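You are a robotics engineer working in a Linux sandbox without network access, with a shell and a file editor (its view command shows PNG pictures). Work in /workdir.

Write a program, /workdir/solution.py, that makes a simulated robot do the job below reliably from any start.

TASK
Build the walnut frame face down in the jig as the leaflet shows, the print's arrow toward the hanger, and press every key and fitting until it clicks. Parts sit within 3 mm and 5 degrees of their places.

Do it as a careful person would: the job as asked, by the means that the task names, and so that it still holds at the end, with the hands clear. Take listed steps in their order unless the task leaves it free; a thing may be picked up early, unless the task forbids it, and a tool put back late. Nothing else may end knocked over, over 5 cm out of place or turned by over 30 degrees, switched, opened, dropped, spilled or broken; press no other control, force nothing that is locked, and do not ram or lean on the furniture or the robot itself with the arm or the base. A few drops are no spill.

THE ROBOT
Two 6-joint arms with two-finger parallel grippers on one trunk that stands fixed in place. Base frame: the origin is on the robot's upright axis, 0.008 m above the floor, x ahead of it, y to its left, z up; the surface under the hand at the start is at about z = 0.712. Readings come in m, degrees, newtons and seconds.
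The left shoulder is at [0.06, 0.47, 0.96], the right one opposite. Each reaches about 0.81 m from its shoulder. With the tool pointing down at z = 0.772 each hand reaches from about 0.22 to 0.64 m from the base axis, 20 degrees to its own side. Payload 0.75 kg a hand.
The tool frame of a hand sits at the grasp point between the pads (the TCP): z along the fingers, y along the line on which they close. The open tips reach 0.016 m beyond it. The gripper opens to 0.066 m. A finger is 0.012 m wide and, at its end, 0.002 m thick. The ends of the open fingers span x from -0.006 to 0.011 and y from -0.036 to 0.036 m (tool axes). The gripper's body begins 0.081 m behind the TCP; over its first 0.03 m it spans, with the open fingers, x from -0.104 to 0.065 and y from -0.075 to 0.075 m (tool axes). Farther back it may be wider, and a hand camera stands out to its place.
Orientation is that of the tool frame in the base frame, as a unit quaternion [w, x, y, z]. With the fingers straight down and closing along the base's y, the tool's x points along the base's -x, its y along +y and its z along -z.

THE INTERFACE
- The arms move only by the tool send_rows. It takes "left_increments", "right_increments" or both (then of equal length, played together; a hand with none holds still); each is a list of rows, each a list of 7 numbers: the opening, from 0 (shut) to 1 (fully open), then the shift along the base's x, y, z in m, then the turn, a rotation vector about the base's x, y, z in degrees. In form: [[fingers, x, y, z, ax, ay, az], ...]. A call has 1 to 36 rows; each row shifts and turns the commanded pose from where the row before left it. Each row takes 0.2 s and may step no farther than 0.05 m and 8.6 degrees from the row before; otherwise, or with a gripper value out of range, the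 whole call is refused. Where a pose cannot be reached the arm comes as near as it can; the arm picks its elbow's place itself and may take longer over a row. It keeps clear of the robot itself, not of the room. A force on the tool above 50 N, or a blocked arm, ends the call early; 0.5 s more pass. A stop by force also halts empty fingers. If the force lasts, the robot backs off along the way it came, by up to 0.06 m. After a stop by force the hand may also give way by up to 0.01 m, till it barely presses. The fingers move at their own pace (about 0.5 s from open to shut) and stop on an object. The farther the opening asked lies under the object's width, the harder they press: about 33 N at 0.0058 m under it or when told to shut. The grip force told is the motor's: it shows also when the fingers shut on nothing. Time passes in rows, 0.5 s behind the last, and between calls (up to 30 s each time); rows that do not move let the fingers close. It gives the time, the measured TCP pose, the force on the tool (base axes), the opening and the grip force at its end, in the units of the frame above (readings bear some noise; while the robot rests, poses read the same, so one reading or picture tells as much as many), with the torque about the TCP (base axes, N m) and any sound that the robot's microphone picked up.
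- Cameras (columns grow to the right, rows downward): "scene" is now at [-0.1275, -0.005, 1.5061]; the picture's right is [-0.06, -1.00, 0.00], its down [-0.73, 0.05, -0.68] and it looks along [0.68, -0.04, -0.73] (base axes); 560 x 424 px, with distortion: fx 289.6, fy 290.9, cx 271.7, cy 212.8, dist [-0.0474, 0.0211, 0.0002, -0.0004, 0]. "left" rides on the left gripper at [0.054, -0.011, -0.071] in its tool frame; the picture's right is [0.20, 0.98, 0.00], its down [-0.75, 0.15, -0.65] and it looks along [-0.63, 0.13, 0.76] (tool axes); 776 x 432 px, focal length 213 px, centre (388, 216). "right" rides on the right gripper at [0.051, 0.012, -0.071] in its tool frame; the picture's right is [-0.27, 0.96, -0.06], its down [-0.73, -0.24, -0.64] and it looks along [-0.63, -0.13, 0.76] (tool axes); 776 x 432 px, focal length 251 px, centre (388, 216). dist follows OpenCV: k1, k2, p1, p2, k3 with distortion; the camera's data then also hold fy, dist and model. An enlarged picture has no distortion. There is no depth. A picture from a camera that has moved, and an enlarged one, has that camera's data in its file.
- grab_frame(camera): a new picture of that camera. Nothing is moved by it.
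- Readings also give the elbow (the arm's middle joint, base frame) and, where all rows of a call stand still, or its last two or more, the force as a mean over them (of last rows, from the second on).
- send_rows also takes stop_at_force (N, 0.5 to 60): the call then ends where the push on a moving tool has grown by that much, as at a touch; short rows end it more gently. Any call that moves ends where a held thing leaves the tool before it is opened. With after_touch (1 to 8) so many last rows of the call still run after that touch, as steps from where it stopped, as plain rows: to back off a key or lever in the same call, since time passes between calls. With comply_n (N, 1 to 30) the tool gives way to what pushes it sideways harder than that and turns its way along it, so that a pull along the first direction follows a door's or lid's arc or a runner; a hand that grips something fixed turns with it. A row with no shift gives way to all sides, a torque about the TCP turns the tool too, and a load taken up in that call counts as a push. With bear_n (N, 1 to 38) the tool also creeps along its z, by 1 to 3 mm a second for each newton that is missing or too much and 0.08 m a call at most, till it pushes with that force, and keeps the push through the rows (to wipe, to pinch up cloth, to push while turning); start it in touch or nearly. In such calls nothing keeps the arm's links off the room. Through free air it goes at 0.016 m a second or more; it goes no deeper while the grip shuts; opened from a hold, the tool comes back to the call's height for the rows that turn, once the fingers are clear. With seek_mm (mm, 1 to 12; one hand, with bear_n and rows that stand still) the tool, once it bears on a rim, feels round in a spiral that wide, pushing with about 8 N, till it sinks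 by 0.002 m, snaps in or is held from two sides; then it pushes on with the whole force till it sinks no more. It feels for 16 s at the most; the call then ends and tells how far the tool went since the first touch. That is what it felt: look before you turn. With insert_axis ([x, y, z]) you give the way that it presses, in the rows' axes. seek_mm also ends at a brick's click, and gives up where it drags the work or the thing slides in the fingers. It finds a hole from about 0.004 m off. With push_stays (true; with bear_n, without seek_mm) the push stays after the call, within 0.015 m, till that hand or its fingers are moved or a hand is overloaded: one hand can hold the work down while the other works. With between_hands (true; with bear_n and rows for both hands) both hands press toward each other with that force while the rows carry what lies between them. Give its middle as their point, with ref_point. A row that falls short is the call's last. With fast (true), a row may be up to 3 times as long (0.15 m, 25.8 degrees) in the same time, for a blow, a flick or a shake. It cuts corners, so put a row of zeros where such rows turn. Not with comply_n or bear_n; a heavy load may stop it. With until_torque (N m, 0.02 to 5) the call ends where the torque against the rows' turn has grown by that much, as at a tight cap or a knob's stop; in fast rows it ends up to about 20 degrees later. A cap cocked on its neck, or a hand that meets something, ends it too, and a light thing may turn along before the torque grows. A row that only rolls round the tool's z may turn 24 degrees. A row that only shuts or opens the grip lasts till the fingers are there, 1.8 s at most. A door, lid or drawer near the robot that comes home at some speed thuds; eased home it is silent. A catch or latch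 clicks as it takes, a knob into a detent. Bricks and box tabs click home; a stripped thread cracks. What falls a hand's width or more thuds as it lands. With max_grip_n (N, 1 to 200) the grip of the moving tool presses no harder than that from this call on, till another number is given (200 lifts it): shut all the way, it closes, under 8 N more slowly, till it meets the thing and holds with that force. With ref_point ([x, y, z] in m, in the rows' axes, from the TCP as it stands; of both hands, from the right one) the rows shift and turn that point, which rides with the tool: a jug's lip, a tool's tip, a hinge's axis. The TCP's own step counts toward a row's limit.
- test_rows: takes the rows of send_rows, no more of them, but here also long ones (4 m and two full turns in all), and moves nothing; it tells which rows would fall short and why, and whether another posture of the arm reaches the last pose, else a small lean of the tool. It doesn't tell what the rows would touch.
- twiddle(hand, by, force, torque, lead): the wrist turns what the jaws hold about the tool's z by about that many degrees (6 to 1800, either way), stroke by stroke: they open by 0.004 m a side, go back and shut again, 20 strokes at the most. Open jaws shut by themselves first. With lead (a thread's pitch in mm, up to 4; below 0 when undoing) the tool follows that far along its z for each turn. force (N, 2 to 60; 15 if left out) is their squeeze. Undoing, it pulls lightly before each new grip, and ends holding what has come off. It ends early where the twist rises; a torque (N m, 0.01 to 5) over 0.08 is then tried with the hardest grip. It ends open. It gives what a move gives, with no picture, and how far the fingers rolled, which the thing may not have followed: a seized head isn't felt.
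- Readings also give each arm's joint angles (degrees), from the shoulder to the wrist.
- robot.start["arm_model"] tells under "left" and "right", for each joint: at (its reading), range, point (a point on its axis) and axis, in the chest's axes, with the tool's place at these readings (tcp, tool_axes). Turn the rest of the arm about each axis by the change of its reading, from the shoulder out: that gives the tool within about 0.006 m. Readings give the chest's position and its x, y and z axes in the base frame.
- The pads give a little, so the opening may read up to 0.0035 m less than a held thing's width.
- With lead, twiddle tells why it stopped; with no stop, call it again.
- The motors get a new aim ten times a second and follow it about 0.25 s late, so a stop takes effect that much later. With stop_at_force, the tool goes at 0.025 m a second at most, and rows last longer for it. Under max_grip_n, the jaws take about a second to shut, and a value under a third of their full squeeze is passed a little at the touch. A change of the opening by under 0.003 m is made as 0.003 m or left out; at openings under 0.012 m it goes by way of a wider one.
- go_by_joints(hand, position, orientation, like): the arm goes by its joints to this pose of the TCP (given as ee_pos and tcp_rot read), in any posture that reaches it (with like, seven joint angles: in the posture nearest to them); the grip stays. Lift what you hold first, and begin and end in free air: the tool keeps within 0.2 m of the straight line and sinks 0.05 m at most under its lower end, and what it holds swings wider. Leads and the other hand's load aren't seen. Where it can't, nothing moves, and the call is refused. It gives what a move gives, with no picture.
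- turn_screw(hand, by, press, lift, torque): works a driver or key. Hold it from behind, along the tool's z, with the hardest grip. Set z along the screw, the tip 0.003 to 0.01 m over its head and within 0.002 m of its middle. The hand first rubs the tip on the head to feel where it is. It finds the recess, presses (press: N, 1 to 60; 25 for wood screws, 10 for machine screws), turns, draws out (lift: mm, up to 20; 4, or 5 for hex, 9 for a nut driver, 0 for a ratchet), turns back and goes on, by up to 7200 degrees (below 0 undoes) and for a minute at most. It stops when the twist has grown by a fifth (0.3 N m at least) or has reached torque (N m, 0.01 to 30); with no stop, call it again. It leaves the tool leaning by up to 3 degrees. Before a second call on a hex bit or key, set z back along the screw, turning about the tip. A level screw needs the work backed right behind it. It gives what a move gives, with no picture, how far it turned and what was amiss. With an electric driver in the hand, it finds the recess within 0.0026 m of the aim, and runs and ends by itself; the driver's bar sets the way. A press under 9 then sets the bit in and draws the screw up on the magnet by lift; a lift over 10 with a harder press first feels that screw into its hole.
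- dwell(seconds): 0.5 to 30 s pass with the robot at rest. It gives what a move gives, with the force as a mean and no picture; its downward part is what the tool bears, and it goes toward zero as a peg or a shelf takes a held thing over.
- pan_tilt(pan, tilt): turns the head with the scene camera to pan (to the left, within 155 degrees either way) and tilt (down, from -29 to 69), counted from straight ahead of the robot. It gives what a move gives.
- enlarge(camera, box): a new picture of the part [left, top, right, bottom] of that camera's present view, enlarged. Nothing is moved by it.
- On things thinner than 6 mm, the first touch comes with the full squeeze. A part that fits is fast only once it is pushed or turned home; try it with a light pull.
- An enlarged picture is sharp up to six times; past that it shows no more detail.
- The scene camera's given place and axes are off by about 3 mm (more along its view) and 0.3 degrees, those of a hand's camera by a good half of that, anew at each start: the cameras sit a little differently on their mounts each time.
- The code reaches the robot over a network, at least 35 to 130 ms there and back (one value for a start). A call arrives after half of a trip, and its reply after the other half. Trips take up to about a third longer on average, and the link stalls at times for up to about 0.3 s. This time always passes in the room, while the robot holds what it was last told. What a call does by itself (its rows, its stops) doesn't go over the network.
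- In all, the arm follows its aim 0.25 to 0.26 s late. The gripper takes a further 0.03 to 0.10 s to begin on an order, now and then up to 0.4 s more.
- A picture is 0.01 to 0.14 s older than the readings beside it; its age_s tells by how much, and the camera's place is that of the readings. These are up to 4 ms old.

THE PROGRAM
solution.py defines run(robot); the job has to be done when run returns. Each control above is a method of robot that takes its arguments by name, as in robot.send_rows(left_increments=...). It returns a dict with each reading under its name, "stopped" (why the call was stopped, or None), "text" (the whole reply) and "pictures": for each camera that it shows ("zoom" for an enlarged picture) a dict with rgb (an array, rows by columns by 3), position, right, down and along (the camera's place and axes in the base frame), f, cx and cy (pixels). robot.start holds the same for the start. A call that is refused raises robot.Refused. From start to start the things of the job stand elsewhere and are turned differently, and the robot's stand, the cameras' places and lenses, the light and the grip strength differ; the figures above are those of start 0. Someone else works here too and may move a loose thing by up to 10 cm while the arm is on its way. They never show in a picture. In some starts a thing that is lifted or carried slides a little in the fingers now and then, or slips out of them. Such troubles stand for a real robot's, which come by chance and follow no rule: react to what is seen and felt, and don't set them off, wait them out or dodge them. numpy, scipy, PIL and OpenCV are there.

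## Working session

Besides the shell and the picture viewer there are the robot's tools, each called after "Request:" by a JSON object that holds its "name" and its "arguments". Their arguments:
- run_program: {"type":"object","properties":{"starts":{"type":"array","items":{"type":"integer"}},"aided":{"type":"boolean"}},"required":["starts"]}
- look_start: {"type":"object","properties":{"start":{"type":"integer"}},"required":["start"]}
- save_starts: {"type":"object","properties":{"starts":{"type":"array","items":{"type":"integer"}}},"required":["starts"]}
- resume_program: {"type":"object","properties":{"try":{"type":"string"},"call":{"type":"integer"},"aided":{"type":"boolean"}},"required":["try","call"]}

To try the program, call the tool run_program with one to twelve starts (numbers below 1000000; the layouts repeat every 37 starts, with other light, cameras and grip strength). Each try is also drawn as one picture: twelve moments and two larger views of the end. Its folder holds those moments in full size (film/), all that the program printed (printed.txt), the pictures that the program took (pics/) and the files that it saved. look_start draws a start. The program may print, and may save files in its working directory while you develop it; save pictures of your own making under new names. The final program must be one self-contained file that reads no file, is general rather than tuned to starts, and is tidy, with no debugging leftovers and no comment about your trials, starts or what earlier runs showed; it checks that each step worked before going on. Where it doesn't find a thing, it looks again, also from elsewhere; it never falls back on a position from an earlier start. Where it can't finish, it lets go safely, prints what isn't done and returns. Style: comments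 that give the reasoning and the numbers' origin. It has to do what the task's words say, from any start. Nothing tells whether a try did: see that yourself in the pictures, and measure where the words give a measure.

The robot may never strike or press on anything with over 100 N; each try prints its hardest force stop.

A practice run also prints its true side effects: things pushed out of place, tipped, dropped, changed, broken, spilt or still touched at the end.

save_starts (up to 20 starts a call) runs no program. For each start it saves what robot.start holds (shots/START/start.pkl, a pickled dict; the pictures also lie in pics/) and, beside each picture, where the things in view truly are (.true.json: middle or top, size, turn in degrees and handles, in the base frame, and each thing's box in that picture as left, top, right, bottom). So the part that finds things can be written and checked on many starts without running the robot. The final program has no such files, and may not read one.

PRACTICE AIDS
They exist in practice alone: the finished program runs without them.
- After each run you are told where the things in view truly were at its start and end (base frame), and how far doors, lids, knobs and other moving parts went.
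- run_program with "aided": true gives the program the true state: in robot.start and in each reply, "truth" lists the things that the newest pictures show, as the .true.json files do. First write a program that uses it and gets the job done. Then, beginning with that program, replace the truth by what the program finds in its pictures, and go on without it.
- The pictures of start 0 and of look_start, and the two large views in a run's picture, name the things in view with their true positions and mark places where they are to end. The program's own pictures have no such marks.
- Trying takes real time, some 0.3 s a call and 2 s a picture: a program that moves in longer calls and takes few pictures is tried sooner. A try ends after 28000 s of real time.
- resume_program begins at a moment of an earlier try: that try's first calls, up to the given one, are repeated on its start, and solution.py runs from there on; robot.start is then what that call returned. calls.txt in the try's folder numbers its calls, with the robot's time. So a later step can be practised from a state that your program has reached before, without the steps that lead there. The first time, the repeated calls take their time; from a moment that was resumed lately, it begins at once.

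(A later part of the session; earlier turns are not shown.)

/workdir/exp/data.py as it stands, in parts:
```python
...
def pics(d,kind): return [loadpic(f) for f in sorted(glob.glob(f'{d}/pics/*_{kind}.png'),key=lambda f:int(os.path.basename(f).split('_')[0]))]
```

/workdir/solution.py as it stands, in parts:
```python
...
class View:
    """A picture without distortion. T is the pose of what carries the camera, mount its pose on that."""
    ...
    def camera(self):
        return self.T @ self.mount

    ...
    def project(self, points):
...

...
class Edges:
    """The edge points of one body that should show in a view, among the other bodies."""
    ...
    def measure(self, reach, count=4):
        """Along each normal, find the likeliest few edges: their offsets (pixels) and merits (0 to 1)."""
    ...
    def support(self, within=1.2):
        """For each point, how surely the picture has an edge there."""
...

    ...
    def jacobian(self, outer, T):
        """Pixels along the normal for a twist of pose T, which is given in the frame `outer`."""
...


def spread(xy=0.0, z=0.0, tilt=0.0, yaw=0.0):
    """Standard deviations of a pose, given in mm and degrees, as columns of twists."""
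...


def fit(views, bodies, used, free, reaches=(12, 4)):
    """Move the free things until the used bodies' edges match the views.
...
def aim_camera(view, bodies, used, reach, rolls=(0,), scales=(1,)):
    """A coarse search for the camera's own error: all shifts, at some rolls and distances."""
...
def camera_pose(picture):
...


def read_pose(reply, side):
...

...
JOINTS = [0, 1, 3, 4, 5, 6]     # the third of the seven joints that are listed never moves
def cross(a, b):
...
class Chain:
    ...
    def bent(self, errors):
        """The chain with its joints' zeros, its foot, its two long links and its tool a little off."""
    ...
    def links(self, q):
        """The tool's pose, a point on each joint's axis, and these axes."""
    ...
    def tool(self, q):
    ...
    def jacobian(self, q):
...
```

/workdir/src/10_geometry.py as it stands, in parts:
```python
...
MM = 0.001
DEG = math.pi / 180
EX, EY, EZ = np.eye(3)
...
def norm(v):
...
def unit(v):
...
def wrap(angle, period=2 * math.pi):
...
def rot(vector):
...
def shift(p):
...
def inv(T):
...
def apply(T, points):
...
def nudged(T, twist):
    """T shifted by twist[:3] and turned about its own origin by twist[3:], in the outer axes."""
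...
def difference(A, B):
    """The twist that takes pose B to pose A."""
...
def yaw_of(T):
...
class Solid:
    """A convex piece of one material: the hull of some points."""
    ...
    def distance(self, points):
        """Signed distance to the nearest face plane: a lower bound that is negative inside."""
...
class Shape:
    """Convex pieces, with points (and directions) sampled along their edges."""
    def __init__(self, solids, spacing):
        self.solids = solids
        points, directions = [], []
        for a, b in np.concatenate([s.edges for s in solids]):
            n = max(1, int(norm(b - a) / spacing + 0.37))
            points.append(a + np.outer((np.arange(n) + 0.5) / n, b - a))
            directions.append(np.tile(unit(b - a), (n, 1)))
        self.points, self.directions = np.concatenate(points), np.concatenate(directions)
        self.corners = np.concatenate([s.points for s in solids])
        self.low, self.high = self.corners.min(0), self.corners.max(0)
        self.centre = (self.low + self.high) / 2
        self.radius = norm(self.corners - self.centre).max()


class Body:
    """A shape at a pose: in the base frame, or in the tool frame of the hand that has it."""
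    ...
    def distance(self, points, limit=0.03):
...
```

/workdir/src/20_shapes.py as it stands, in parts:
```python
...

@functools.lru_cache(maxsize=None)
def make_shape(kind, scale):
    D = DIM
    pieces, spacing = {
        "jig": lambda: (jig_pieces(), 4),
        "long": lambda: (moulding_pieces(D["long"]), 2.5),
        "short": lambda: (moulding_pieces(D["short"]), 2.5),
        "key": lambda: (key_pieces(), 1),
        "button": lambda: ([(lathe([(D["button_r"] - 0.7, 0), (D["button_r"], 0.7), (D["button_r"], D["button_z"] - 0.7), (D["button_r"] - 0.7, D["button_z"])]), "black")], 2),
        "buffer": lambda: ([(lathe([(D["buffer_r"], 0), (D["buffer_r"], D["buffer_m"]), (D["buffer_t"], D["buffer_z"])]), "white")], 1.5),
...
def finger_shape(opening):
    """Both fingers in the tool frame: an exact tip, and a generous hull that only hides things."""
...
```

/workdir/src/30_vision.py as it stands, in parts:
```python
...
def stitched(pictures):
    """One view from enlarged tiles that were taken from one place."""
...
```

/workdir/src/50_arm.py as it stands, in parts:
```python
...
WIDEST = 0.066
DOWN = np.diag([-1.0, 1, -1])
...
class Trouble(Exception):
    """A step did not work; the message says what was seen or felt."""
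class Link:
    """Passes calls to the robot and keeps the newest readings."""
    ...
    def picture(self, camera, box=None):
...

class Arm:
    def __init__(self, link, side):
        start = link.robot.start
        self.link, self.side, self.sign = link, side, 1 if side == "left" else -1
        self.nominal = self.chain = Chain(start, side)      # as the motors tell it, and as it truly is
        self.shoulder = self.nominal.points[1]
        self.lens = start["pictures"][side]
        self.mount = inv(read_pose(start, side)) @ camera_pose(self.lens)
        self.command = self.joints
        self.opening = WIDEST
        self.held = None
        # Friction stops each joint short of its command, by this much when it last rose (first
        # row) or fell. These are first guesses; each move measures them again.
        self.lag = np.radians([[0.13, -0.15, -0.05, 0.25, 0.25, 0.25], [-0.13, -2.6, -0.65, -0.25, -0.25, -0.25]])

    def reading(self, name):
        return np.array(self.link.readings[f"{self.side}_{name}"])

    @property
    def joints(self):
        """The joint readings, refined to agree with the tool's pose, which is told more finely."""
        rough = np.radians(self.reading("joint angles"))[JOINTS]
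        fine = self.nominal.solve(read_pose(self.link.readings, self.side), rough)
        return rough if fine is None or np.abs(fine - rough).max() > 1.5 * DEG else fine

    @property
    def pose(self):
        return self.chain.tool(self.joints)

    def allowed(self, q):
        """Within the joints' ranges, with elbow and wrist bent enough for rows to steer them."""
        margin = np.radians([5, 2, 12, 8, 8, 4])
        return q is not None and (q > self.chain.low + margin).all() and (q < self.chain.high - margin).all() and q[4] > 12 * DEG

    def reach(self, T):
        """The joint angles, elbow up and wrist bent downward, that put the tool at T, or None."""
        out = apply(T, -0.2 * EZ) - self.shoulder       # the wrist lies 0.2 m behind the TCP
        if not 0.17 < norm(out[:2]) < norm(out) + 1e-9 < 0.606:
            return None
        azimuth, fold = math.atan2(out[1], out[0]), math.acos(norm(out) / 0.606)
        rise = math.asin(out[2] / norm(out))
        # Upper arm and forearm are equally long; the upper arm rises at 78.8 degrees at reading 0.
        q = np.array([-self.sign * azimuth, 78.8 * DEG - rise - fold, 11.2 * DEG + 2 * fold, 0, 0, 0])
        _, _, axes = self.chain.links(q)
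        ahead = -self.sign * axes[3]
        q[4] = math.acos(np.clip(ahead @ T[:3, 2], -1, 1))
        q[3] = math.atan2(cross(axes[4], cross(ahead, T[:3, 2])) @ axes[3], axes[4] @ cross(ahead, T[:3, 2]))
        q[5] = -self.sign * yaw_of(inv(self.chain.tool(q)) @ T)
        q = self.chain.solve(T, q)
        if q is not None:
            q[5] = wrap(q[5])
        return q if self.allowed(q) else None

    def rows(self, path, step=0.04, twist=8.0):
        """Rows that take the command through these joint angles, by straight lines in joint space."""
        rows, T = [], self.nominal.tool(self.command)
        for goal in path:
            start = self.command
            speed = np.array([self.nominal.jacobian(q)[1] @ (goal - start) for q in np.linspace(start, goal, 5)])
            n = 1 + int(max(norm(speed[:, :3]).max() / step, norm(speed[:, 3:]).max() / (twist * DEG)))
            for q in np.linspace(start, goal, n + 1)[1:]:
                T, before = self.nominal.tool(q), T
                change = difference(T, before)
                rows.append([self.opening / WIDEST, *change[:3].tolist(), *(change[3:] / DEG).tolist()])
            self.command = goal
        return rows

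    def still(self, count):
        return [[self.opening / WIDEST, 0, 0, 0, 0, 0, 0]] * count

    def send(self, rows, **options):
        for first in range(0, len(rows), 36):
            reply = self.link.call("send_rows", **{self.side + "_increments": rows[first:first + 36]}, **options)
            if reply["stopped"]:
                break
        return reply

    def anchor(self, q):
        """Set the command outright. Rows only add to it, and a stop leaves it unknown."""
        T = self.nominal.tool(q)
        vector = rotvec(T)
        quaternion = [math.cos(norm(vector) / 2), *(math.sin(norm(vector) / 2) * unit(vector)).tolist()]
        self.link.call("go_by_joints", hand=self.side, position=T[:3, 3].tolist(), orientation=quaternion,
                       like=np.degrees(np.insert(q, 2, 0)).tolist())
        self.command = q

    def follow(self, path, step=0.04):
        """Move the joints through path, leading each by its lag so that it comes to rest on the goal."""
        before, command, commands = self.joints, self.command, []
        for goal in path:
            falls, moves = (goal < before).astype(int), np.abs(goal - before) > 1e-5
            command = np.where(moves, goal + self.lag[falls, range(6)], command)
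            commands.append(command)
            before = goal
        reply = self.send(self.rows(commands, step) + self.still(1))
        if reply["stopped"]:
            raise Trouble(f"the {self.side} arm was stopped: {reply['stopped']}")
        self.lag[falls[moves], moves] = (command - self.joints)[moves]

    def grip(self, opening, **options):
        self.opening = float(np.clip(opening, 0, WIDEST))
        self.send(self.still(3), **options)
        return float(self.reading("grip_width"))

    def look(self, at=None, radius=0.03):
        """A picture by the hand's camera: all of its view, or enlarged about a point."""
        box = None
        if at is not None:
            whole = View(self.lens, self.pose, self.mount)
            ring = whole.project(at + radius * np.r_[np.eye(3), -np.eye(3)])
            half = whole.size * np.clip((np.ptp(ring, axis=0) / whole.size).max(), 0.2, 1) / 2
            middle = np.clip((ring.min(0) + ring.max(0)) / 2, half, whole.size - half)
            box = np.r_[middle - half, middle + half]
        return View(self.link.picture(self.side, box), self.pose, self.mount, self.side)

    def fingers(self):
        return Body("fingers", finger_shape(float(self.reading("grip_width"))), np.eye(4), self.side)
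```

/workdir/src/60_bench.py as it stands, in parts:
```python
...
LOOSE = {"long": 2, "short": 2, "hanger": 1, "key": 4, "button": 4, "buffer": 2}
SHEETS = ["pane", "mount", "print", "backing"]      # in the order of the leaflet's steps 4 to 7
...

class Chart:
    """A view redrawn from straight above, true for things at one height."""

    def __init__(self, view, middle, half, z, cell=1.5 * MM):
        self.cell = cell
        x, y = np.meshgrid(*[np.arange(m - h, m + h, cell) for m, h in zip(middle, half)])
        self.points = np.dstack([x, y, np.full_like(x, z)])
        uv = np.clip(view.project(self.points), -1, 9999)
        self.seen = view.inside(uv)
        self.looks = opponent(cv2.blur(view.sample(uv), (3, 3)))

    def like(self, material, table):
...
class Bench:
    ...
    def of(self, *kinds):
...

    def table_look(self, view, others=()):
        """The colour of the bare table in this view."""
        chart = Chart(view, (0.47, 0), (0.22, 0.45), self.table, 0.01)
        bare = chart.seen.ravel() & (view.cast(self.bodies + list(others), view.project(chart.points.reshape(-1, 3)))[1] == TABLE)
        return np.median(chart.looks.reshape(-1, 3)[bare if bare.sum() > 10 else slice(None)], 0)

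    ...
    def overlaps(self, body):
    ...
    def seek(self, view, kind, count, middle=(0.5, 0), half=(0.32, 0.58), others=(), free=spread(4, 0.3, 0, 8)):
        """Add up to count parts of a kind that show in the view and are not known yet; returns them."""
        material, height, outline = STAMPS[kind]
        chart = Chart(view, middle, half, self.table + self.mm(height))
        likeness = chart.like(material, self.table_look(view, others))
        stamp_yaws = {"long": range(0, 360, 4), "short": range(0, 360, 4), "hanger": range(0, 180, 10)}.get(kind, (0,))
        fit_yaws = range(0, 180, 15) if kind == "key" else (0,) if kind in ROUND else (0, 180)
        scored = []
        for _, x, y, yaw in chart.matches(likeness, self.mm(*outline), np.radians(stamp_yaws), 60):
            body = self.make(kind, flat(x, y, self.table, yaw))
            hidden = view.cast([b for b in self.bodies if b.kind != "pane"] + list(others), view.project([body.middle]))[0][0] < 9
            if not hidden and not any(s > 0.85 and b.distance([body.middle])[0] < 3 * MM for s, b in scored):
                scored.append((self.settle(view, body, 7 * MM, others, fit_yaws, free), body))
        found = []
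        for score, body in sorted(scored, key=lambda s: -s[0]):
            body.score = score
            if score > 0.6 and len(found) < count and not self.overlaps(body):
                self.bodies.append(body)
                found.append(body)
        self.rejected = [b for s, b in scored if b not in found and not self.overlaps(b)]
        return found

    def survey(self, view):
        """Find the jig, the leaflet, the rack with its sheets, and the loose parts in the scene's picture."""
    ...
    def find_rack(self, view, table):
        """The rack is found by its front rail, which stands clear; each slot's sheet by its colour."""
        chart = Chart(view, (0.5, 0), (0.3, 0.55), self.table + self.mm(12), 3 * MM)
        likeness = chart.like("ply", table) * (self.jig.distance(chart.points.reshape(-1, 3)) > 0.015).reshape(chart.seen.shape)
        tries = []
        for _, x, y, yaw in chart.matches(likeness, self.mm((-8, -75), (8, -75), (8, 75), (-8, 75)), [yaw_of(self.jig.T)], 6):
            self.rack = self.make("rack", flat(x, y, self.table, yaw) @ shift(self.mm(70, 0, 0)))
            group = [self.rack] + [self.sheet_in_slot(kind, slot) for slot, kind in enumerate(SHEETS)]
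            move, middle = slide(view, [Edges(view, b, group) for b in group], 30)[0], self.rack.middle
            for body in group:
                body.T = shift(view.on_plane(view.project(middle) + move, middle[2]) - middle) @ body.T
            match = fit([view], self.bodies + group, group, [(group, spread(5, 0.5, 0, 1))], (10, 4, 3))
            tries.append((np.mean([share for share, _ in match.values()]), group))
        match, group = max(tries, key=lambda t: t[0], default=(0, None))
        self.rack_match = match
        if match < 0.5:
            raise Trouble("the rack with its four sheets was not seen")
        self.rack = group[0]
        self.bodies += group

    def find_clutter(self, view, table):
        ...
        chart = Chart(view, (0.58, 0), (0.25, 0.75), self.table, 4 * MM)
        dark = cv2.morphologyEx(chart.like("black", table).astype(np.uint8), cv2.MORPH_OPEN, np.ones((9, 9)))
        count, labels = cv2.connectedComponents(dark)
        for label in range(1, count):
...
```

View /workdir/v/m.png

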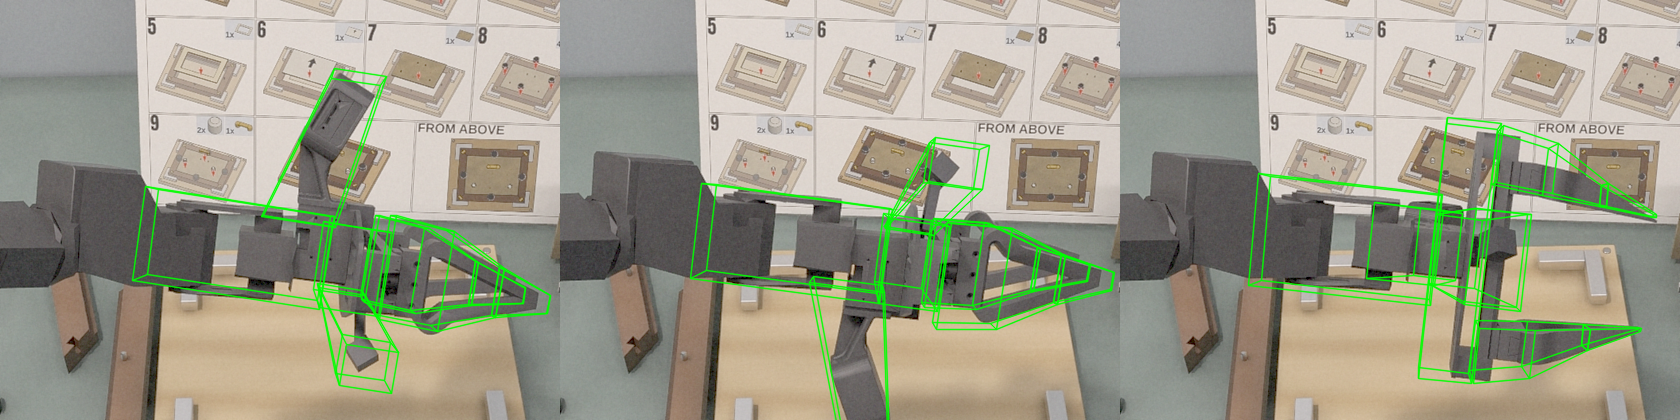

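```bash
cd /workdir && python3 - <<'EOF'
import re
p='src/20_shapes.py'; s=open(p).read()
i=s.index('@functools.lru_cache(maxsize=None)\ndef hand_shape')
s=s[:i]+'''@functools.lru_cache(maxsize=None)
def hand_shape(opening):
    """The whole hand in the tool frame: the fingers; and rail, camera, bracket and wrist, each 5 mm oversize."""
    blocks = [box((-25, 25), (-80, 80), (-115, -76)),
              np.r_[box((42, 70), (-26, 26), (-92, -61)), box((15,), (-20, 20), (-112, -80))],
              np.r_[box((-109,), (-27, 27), (-125, -87)), box((-20,), (-27, 27), (-150, -104))],
              box((-31, 31), (-36, 36), (-215, -110))]
    return Shape(finger_shape(opening).solids + [Solid(b * MM, "unknown") for b in blocks], 5 * MM)
'''
open(p,'w').write(s)

p='src/10_geometry.py'; s=open(p).read()
s=s.replace('''        self.low, self.high = self.corners.min(0), self.corners.max(0)
        self.centre = (self.low + self.high) / 2
        self.radius = norm(self.corners - self.centre).max()
''','''        self.low, self.high = self.corners.min(0), self.corners.max(0)
        self.centre = (self.low + self.high) / 2
        self.radius = norm(self.corners - self.centre).max()
        both = np.r_[self.corners, self.points]
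        self.probes = both[np.unique(np.round(both / (1.5 * spacing)), axis=0, return_index=True)[1]]
''')
s=s.rstrip('\n')+'''

    def gap(self, other, limit=0.03):
        """The room between two bodies, up to limit."""
        if norm(self.middle - other.middle) > self.shape.radius + other.shape.radius + limit:
            return limit
        return min(a.distance(apply(b.T, b.shape.probes), limit).min() for a, b in ((self, other), (other, self)))

    def at(self, T):
        return Body(self.kind, self.shape, T)
'''
open(p,'w').write(s)

p='src/50_arm.py'; s=open(p).read()
i=s.index('class Arm:')
s=s[:i]+'''class Arm:
    # Friction stops each joint short of its command by this much, whichever way it turns, and
    # its load holds it off by the sag. Both were read from the joints in slow moves.
    PLAY = np.radians([0.13, 1.1, 0.32, 0.25, 0.25, 0.25])
    SAG = np.radians([0, 1.5, 0.37, 0, 0, 0])

    def __init__(self, link, bench, side):
        start = link.robot.start
        self.link, self.bench, self.side, self.sign = link, bench, side, 1 if side == "left" else -1
        self.nominal = self.chain = Chain(start, side)      # as the motors tell it, and as it truly is
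        self.trim = np.eye(4)                               # what a look has added at this posture
        self.shoulder = self.nominal.points[1]
        self.lens = start["pictures"][side]
        self.mount = inv(read_pose(start, side)) @ camera_pose(self.lens)
        self.command = self.joints - self.SAG
        self.opening = WIDEST
        self.held = None

    def reading(self, name):
        return np.array(self.link.readings[f"{self.side}_{name}"])

    @property
    def width(self):
        return float(self.reading("grip_width"))

    @property
    def joints(self):
        """The joint readings, refined to agree with the tool's pose, which is told more finely."""
        rough = np.radians(self.reading("joint angles"))[JOINTS]
        fine = self.nominal.solve(read_pose(self.link.readings, self.side), rough)
        return rough if fine is None or np.abs(fine - rough).max() > 1.5 * DEG else fine

    @property
    def pose(self):
        return self.trim @ self.chain.tool(self.joints)

    # ----- planning

    def allowed(self, q):
        """Within the joints' ranges, with elbow and wrist bent enough for rows to steer them."""
        margin = np.radians([5, 2, 12, 8, 8, 4])
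        return q is not None and (q > self.chain.low + margin).all() and (q < self.chain.high - margin).all() and q[4] > 12 * DEG

    def reach(self, T):
        """The joint angles, elbow up and wrist bent downward, that put the tool at T, or None."""
        out = apply(T, -0.2 * EZ) - self.chain.points[1]        # the wrist lies 0.2 m behind the TCP
        if not 0.17 < norm(out[:2]) < norm(out) + 1e-9 < 0.606:
            return None
        azimuth, fold = math.atan2(out[1], out[0]), math.acos(norm(out) / 0.606)
        rise = math.asin(out[2] / norm(out))
        # Upper arm and forearm are equally long; the upper arm rises at 78.8 degrees at reading 0.
        q = np.array([-self.sign * azimuth, 78.8 * DEG - rise - fold, 11.2 * DEG + 2 * fold, 0, 0, 0])
        _, _, axes = self.chain.links(q)
        ahead = -self.sign * axes[3]
        q[4] = math.acos(np.clip(ahead @ T[:3, 2], -1, 1))
        q[3] = math.atan2(cross(axes[4], cross(ahead, T[:3, 2])) @ axes[3], axes[4] @ cross(ahead, T[:3, 2]))
        q[5] = -self.sign * yaw_of(inv(self.chain.tool(q)) @ T)
        q = self.chain.solve(T, q)
        if q is not None:
            q[5] = wrap(q[5])
        return q if self.allowed(q) else None

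    def within_reach(self, T):
        """T, drawn in toward the shoulder as far as needed."""
        inward = unit((self.shoulder - T[:3, 3]) * (1, 1, 0))
        for pull in np.arange(0, 0.3, 0.015):
            if self.reach(shift(inward * pull) @ T) is not None:
                return shift(inward * pull) @ T
        raise Trouble(f"a pose is out of the {self.side} arm's reach")

    def room(self, q, skip=()):
        """The room around the hand, its load and the forearm (0.04 m in radius) at these joint angles."""
        T, joints, _ = self.chain.links(q)
        movers = [hand_at(T, max(self.opening, self.width))] + ([self.held.at(T @ self.held.T)] if self.held else [])
        return min(self.bench.room(movers, skip), self.forearm_room(joints))

    def forearm_room(self, joints):
        points = np.linspace(joints[2], joints[4], 12)
        return min((b.distance(points, 0.07).min() for b in self.bench.bodies), default=0.07) - 0.04

    def line(self, T, q=None, step=0.015):
        """Joint angles along the straight way to T, from q or from where the arm is."""
        q = self.joints if q is None else q
        start = self.chain.tool(q)
        change = difference(inv(self.trim) @ T, start)
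        path = []
        for share in np.linspace(0, 1, 2 + int(max(norm(change[:3]) / step, norm(change[3:]) / (7 * DEG))))[1:]:
            q = self.chain.solve(nudged(start, share * change), q)
            if q is None or (q < self.chain.low).any() or (q > self.chain.high).any():
                raise Trouble(f"a straight move is out of the {self.side} arm's reach")
            path.append(q)
        return path

    def is_clear(self, path, margin):
        for a, b in zip(path, path[1:]):
            count = 2 + int(np.abs(b - a) @ (0.7, 0.7, 0.45, 0.25, 0.25, 0.12) / 0.03)     # lever arms in m
            if any(self.room(q) < margin for q in np.linspace(a, b, count)[1:]):
                return False
        return True

    def route(self, T):
        """Up, across and down to T, as low as leaves 2 cm of room on the way across."""
        here, goal = self.joints, self.reach(T)
        if goal is None:
            raise Trouble(f"a pose is out of the {self.side} arm's reach")

        def climb(q, height, pull):
            P = self.chain.tool(q)
            rise = max(0.02, self.bench.table + height - P[2, 3])
            path = [q]
            for up, inward in ((rise / 2, 0), (rise, 0)) + ((rise, pull),) * (pull > 0):
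                way = EZ * up + unit((self.shoulder - P[:3, 3]) * (1, 1, 0)) * inward
                path += self.line(self.within_reach(shift(way) @ P), path[-1], 0.038)
            return path

        for pull, height in itertools.product((0, 0.12), np.arange(0.06, 0.43, 0.04)):
            try:
                up, down = climb(here, height, pull), climb(goal, height, pull)
            except Trouble:
                continue
            if self.is_clear([up[-1], down[-1]], 0.02) and all(self.is_clear(p, min(0.006, self.room(p[0]) - MM)) for p in (up, down)):
                return up[1:] + down[::-1]
        raise Trouble(f"the {self.side} arm has no clear way")

    # ----- moving

    def rows(self, commands, step):
        """Rows that take the command through these joint angles, by straight lines in joint space."""
        rows, T = [], self.nominal.tool(self.command)
        for goal in commands:
            start = self.command
            speed = np.array([self.nominal.jacobian(q)[1] @ (goal - start) for q in np.linspace(start, goal, 5)])
            n = 1 + int(max(norm(speed[:, :3]).max() / step, norm(speed[:, 3:]).max() / (8.2 * DEG)))
            for q in np.linspace(start, goal, n + 1)[1:]:
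                T, before = self.nominal.tool(q), T
                change = difference(T, before)
                rows.append([self.opening / WIDEST, *change[:3].tolist(), *(change[3:] / DEG).tolist()])
            self.command = goal
        return rows

    def still(self, count):
        return [[self.opening / WIDEST, 0, 0, 0, 0, 0, 0]] * count

    def send(self, rows, **options):
        for first in range(0, len(rows), 36):
            reply = self.link.call("send_rows", **{self.side + "_increments": rows[first:first + 36]}, **options)
            if reply["stopped"]:
                break
        return reply

    def follow(self, path, step=0.04):
        """Move the joints through path, leading each by its play so that it comes to rest on the goal."""
        before, command, commands = self.joints, self.command, []
        for goal in path:
            # A joint that is within 0.2 mm of its goal is best left in the middle of its play.
            way = np.sign(goal - before) * (np.abs(goal - before) > np.radians([0.02, 0.02, 0.03, 0.06, 0.06, 0.3]))
            lead = way * self.PLAY - self.SAG
            if np.abs(before + lead - command).max() > DEG:
                commands.append(command + 0.9 * (before + lead - command))      # first take up the play
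            command, before = goal + lead, goal
            commands.append(command)
        reply = self.send(self.rows(commands, step) + self.still(1))
        if reply["stopped"]:
            self.command = self.joints - self.SAG
            raise Trouble(f"the {self.side} arm was stopped: {reply['stopped']}")
        # What is missed is partly drift of the command, which stays, and partly jitter, which doesn't.
        # The shoulder's play varies with its load, so that only its way down tells the drift.
        missed = np.clip(before - self.joints, -4 * DEG, 4 * DEG)
        self.command = self.command - missed * np.where(np.abs(missed) > 0.6 * DEG, 0.95, 0.65) * (1, way[1] > 0, 1, 1, 1, 1)

    def travel(self, T):
        self.trim = np.eye(4)
        self.follow(self.route(T))

    def straight(self, T, step=0.015):
        self.follow(self.line(T, step=step))

    def park(self):
        """Beside the bench, out of the scene camera's view and of the other arm's way."""
        T = pose(rot(EZ * self.sign * 0.5) @ DOWN, (0.25, self.sign * 0.58, 1.02))
        if norm(self.pose[:3, 3] - T[:3, 3]) > 0.07:
            self.travel(T)

    def grip(self, opening, **options):
        self.opening = float(np.clip(opening, 0, WIDEST))
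        self.send(self.still(3), **options)
        return self.width

    # ----- seeing

    def look(self, at=None, radius=0.03):
        """A picture by the hand's camera: all of its view, or enlarged about a point."""
        box = None
        if at is not None:
            whole = View(self.lens, self.pose, self.mount)
            ring = whole.project(at + radius * np.r_[np.eye(3), -np.eye(3)])
            half = whole.size * np.clip((np.ptp(ring, axis=0) / whole.size).max(), 0.2, 1) / 2
            middle = np.clip((ring.min(0) + ring.max(0)) / 2, half, whole.size - half)
            box = np.r_[middle - half, middle + half]
        return View(self.link.picture(self.side, box), self.pose, self.mount, self.side)

    def riders(self):
        """What moves with the camera and shows in its pictures: the fingers, then any load."""
        return [Body("fingers", finger_shape(self.width), np.eye(4), self.side)] + ([self.held] if self.held else [])


def hand_at(T, opening):
    return Body("hand", hand_shape(round(opening, 3)), T)


def tool_axes(heading, lean, roll=0.0, sway=0.0):
    """Fingers down, leaning so that they point toward heading, swayed to its left and rolled (degrees)."""
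    return rot(EZ * heading * DEG) @ rot(EX * sway * DEG) @ rot(-EY * lean * DEG) @ DOWN @ rot(EZ * roll * DEG)
'''
open(p,'w').write(s)

p='src/60_bench.py'; s=open(p).read()
s=s.replace('''    def table_look(self''','''    def room(self, movers, skip=()):
        """The least room between these bodies and the bench or anything on it."""
        gaps = [apply(m.T, m.shape.corners)[:, 2].min() - self.table for m in movers]
        return min(gaps + [m.gap(b) for m in movers for b in self.bodies if b not in skip])

    def rescale(self, factor):
        """Make everything larger about the jig's middle."""
        origin = self.jig.T[:3, 3].copy()
        self.scale *= factor
        self.table = origin[2] + factor * (self.table - origin[2])
        for body in self.of("jig", "rack", *LOOSE, *SHEETS):
            body.T = shift((factor - 1) * (body.T[:3, 3] - origin)) @ body.T
            body.shape = make_shape(body.kind, self.scale)

    def table_look(self''')
s=s.replace('''            body.score = score
            if score > 0.6 and''','''            if score > ENOUGH.get(kind, 0.6) and''')
s=s.replace('''        self.rejected = [b for s, b in scored if b not in found and not self.overlaps(b)]
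''','').replace("        self.rack_match = match\n","")
s=s.replace('''

class Chart:''','''
ENOUGH = {"buffer": 0.45}       # the share of edges that must show; a buffer's shaded side is as dull as the table


class Chart:''',1)
s=s.replace('''        dark = cv2.morphologyEx(chart.like("black", table).astype(np.uint8), cv2.MORPH_OPEN, np.ones((9, 9)))''','''        dark = (chart.like("table", table) == 0) & (chart.looks[..., 0] < table[0]) & (chart.like("walnut", table) == 0) & chart.seen
        dark = cv2.morphologyEx(dark.astype(np.uint8), cv2.MORPH_OPEN, np.ones((15, 15)))''')
s=s.replace('''which stands clear; each slot's sheet by its colour."""''','''which stands clear, and then fitted together with its sheets."""')
open(p,'w').write(s)
EOF
cat > src/70_calibration.py <<'EOF'


# ---------------------------------------------------------------------------------------------
# Calibration. The motors' readings are off by degrees, so each arm first looks at the jig from
# several postures; the errors that explain these pictures are then built into its chain.
# ---------------------------------------------------------------------------------------------

# Short of the jig's middle and above it (m); the tool's lean, roll and sway (degrees); the opening (m).
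# The first ones keep well away, since the hand may still be 5 cm from where it is read.
POSTURES = [(0.22, 0.24, 0, 0, 0, 0.066), (0.12, 0.22, 10, -45, 0, 0.05), (0.3, 0.16, 15, 0, 15, 0.035),
            (0.03, 0.08, 20, 75, 20, 0.025), (-0.02, 0.09, 30, 150, 0, 0.04), (0.08, 0.06, 5, 0, 0, 0.03),
            (0.03, 0.08, 20, -75, -20, 0.025), (0, 0.1, 25, -140, 0, 0.05), (0.14, 0.15, 30, 0, -20, 0.035)]
# How far each error of Chain.bent is expected to go.
LEEWAY = np.r_[np.radians([3, 1, 1, 4, 4, 4]), [12 * MM] * 3, [0.5 * DEG] * 3, [0.7 * MM] * 2, [0.5 * MM] * 3, [0.25 * DEG] * 3]


class Sighting:
    """One picture of the jig, and the tool's pose that it gives."""

    def __init__(self, arm):
        self.arm, self.q, self.view, self.fingers = arm, arm.joints, arm.look(), arm.riders()[0]

    def match(self, search=False):
        bench, view = self.arm.bench, self.view
        view.T, view.mount = self.arm.chain.tool(self.q), self.arm.mount
        bodies = bench.bodies + [self.fingers]
        if search:
            aim_camera(view, bodies, [bench.jig] + bench.of("long", "short"), 60, (-7, -3.5, 0, 3.5, 7), (0.92, 1, 1.08))
        free = spread(15, 15, 4, 4)
        share, count = fit([view], bodies, [bench.jig], [([view], free)], (12, 8, 5, 3) if search else (8, 4, 3))[bench.jig]
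        self.good = share > 0.68 and count > 100
        # On top of the picture's own doubt, the gears' backlash leaves 0.6 mm and 0.15 degrees.
        doubt = free @ np.linalg.inv(fit.information) @ free + spread(0.6, 0.6, 0.15, 0.15) ** 2
        self.weight = np.linalg.cholesky(np.linalg.inv(doubt)).T
        self.share = share
        return self.good

    def scaled(self, factor):
        return shift((factor - 1) * (self.view.camera[:3, 3] - self.arm.bench.jig.T[:3, 3])) @ self.view.T


class Calibration:
    def __init__(self, bench, arms):
        self.bench, self.arms, self.sightings = bench, arms, []
        self.first_scale, self.errors = bench.scale, np.zeros((2, 20))

    def run(self):
        for arm in self.arms:
            for posture in POSTURES:
                self.sight(arm, *posture)
            arm.opening = WIDEST
            arm.park()
            self.seat_camera(arm)
        for _ in range(2):
            for sighting in self.sightings:
                sighting.match()
            self.solve()
        for arm in self.arms:
            if sum(s.good for s in self.sightings if s.arm is arm) < 5:
                raise Trouble(f"the {arm.side} camera did not show the jig often enough")

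    def sight(self, arm, short, height, lean, roll, sway, opening):
        middle = self.bench.jig.T[:3, 3]
        out = unit((middle - arm.shoulder) * (1, 1, 0))
        short = min(short, (middle - arm.shoulder) @ out - 0.3)
        T = arm.within_reach(pose(tool_axes(math.atan2(out[1], out[0]) / DEG, lean, roll, sway), middle - short * out + height * EZ))
        while arm.room(arm.reach(T)) < 0.028:
            T = arm.within_reach(shift(0.02 * EZ) @ T)
        trusted = sum(s.good for s in self.sightings if s.arm is arm)
        if trusted < 2 and height < 0.15:
            T = arm.within_reach(shift(0.12 * EZ) @ T)
        arm.opening = opening
        arm.travel(T)
        sighting = Sighting(arm)
        self.sightings.append(sighting)
        if (trusted > 2 and sighting.match()) or sighting.match(search=True):
            self.solve()

    def seat_camera(self, arm):
        """The fingers show where the camera truly sits on the hand."""
        offsets = []
        for s in self.sightings:
            if s.arm is arm:
                probe = Body("fingers", s.fingers.shape, np.eye(4), arm.side)
                if fit([s.view], [probe], [probe], [([probe], spread(2, 2))], (12, 6, 3))[probe][0] > 0.5:
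                    offsets.append(probe.T[:3, 3])
        if not offsets:
            raise Trouble(f"the {arm.side} camera did not show the fingers")
        self.offsets = offsets
        arm.mount = shift(-np.median(offsets, 0)) @ arm.mount

    def solve(self):
        """Both arms' errors and the kit's scale, which the arms' known lengths give."""
        good = [s for s in self.sightings if s.good]

        def misfit(x):
            chains = {arm: arm.nominal.bent(e * LEEWAY) for arm, e in zip(self.arms, x[1:].reshape(2, 20))}
            factor = (1 + 0.015 * x[0]) * self.first_scale / self.bench.scale
            misses = np.array([s.weight @ difference(s.scaled(factor), chains[s.arm].tool(s.q)) for s in good])
            return np.r_[(misses / (1 + (norm(misses)[:, None] / 5) ** 2) ** 0.25).ravel(), x]     # wild ones count less

        x = least_squares(misfit, np.r_[(self.bench.scale / self.first_scale - 1) / 0.015, self.errors.ravel()],
                          diff_step=None, ftol=1e-4, max_nfev=15).x
        factor = (1 + 0.015 * x[0]) * self.first_scale / self.bench.scale
        for s in self.sightings:
            s.view.T = s.scaled(factor)
        self.bench.rescale(factor)
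        self.errors = x[1:].reshape(2, 20)
        for arm, errors in zip(self.arms, self.errors):
            arm.chain = arm.nominal.bent(errors * LEEWAY)
EOF
cat > src/80_job.py <<'EOF'


# ---------------------------------------------------------------------------------------------
# The job.
# ---------------------------------------------------------------------------------------------

class Worker:
    def __init__(self, robot):
        self.link, self.bench = Link(robot), Bench()
        self.arms = self.left, self.right = [Arm(self.link, self.bench, side) for side in ("left", "right")]

    def overview(self):
        """The whole bench from the head, in eight enlarged tiles, with both arms out of the way."""
        for arm in self.arms:
            arm.park()
        lens = self.link.robot.start["pictures"]["scene"]
        centre, half = np.array([lens["cx"], lens["cy"]]), lens["f"] * np.array([0.2, 0.15])
        middles = [centre + lens["f"] * np.array([u, v]) for v in (-0.12, 0.14) for u in (-0.51, -0.17, 0.17, 0.51)]
        return stitched([self.link.picture("scene", np.r_[m - half, m + half]) for m in middles])

    def prepare(self):
        self.link.call("pan_tilt", pan=0, tilt=52)
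        self.bench.survey(self.overview())
        self.calibration = Calibration(self.bench, self.arms)
        self.calibration.run()
EOF
cat > exp/hook.py <<'EOF'


# ---- dev only ----
import pickle,time,os,sys,io,traceback
np.set_printoptions(precision=2,suppress=True,linewidth=220)
LOG=[]; T0=time.time(); OUT=open('out.txt','w')
def tw(t): return np.r_[t[:3]/MM,t[3:]/DEG]
def note(*a): print('[%d %ds]'%(len(LOG)+BASE[0],time.time()-T0),*a,file=OUT,flush=True)
BASE=[0]
_call=Link.call
def call(self,name,**kw):
    t=time.time(); r=_call(self,name,**kw)
    LOG.append(dict(n=len(LOG)+1+BASE[0],name=name,kw=kw,real=time.time()-t,r={k:v for k,v in r.items() if k!='pictures'},last={k:v for k,v in self.readings.items() if k not in('pictures','truth')}))
    return r
Link.call=call
_follow=Arm.follow
FOL=[]
def follow(self,path,*a,**k):
    q0=self.joints; _follow(self,path,*a,**k); q=self.joints
    FOL.append(dict(n=len(LOG)+BASE[0],side=self.side,q0=q0,goal=path[-1],prev=path[-2] if len(path)>1 else q0,q=q,err=tw(difference(self.chain.tool(q),self.chain.tool(path[-1])))))
Arm.follow=follow
class P(pickle.Pickler):
    def persistent_id(self,o):
        if isinstance(o,Link): return 'link'
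        if isinstance(o,type) and globals().get(o.__name__) is o and o.__module__==Link.__module__: return 'class:'+o.__name__
def save_state(w,name=None):
    n=len(LOG)+BASE[0]; P(open(name or 'state%d.pkl'%n,'wb')).dump(w); note('state saved',n)
def load_state(robot,d,n):
    link=Link(robot); BASE[0]=n
    class U(pickle.Unpickler):
        def persistent_load(self,i): return link if i=='link' else globals()[i[6:]]
    return U(open('/workdir/runs/%s/state%d.pkl'%(d,n),'rb')).load()
def save_log(robot):
    pickle.dump(LOG,open('log.pkl','wb')); pickle.dump(FOL,open('fol.pkl','wb')); pickle.dump({k:v for k,v in robot.start.items() if k!='pictures'},open('start.pkl','wb'))
SNAP=[0]
def snap(view,bodies,used,text=''):
    im=(255*(view.rgb[...,::-1]/255.)**0.65).astype(np.uint8).copy()
    for b in used:
        e=Edges(view,b,bodies,5)
        if not len(e): continue
        e.measure(3)
        for p,s in zip(e.uv,e.support()): cv2.circle(im,tuple(np.round(p*16).astype(int)),16,(0,255,0) if s>0.3 else (0,0,255),-1,cv2.LINE_AA,4)
    SNAP[0]+=1; cv2.putText(im,'%d %s'%(len(LOG)+BASE[0],text),(3,24),0,0.8,(0,255,255),2); cv2.imwrite('s%04d_%03d.jpg'%(len(LOG)+BASE[0],SNAP[0]),im)
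def run(robot):
    try: go(robot)
    except Exception: note(traceback.format_exc()); print(traceback.format_exc()[-400:])
    finally: save_log(robot)
EOF
cat > exp/e8.py <<'EOF'
_match=Sighting.match
def match(self,search=False):
    T=self.arm.chain.tool(self.q); r=_match(self,search); note(self.arm.side,'search' if search else '','%.2f'%self.share,tw(difference(self.view.T,T)).round(1)); return r
Sighting.match=match
def go(robot):
    w=Worker(robot)
    try: w.prepare()
    finally: save_state(w)
    B=w.bench; c=w.calibration
    print('scale %.4f first %.4f long %.1f table %.4f'%(B.scale,c.first_scale,B.scale*228,B.table),{k:len(B.of(k)) for k in list(LOOSE)+['clutter']},len(LOG),int(time.time()-T0),int(sum(l['real'] for l in LOG)))
    for a,e in zip(w.arms,c.errors):
        E=np.array([tw(difference(s.view.T,a.chain.tool(s.q))) for s in c.sightings if s.arm is a and s.good]); print(a.side,len(E),np.sqrt((E**2).mean(0)))
        note(e)
    for s in c.sightings: snap(s.view,B.bodies+[s.fingers],B.bodies+[s.fingers])
EOF
cat > b.sh <<'EOF'
#!/bin/bash
cd /workdir; cat src/*.py exp/hook.py exp/$1.py > solution.py; python3 -c "import ast;ast.parse(open('solution.py').read())"; python3 -m pyflakes solution.py 2>/dev/null | grep undefined
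EOF
chmod +x b.sh; ./b.sh e8; cat > exp/f14.py <<'EOF'
from dev import *
R=[]
for k in range(12):
    d='runs/004_start%d'%k; v=stitched(pics(d,'zoom')); B=Bench(); t=time.time(); print(k,end=' ')
    try: B.survey(v)
    except Trouble as e: print(e); continue
    print([len(B.of(k)) for k in LOOSE],[(b.shape.low[:2],b.shape.high[:2]) for b in B.of('clutter')],'%.1fs'%(time.time()-t)); R.append((v,B))
pickle.dump(R,open('/tmp/f14.pkl','wb'))
EOF
python3 exp/f14.py
```

```text
0 [2, 2, 1, 4, 3, 2] [] 7.0s
1 [2, 2, 1, 3, 4, 1] [] 8.2s
2 [2, 2, 1, 4, 4, 1] [] 8.9s
3 [2, 2, 1, 4, 3, 2] [] 7.1s
4 [2, 2, 1, 4, 4, 2] [(array([0.45, 0.46]), array([0.6 , 0.55]))] 6.4s
5 [2, 2, 1, 4, 3, 0] [(array([0.54, 0.66]), array([0.61, 0.75]))] 6.0s
6 [2, 2, 1, 4, 4, 2] [] 8.2s
7 [2, 2, 1, 4, 4, 2] [(array([0.4 , 0.46]), array([0.54, 0.53]))] 7.3s
8 [2, 2, 1, 4, 4, 1] [(array([0.42, 0.47]), array([0.54, 0.54]))] 8.3s
9 [2, 2, 1, 4, 4, 2] [(array([ 0.33, -0.56]), array([ 0.35, -0.52])), (array([0.42, 0.44]), array([0.46, 0.51]))] 6.3s
10 [2, 2, 1, 4, 4, 0] [(array([0.43, 0.47]), array([0.59, 0.55]))] 6.4s
11 [2, 2, 1, 4, 4, 2] [(array([0.43, 0.57]), array([0.57, 0.65]))] 6.9s  File "<stdin>", line 285
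    s=s.replace('''which stands clear; each slot's sheet by its colour."""''','''which stands clear, and then fitted together with its sheets."""')
                                                                              ^
SyntaxError: unterminated triple-quoted string literal (detected at line 286)
```

```bash
cd /tmp/bash_jobs.$UID/ && ls -t | head -3 && ls -la $(ls -t | sed -n 2p); grep -rl "def within_reach" /tmp 2>/dev/null | head
```

```text
5432c2c12643
total 12
drwx------ 3 agent agent 4096 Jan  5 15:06 .
drwxrwxrwt 5 root  root  4096 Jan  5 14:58 ..
drwx------ 2 agent agent 4096 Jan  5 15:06 5432c2c12643
```

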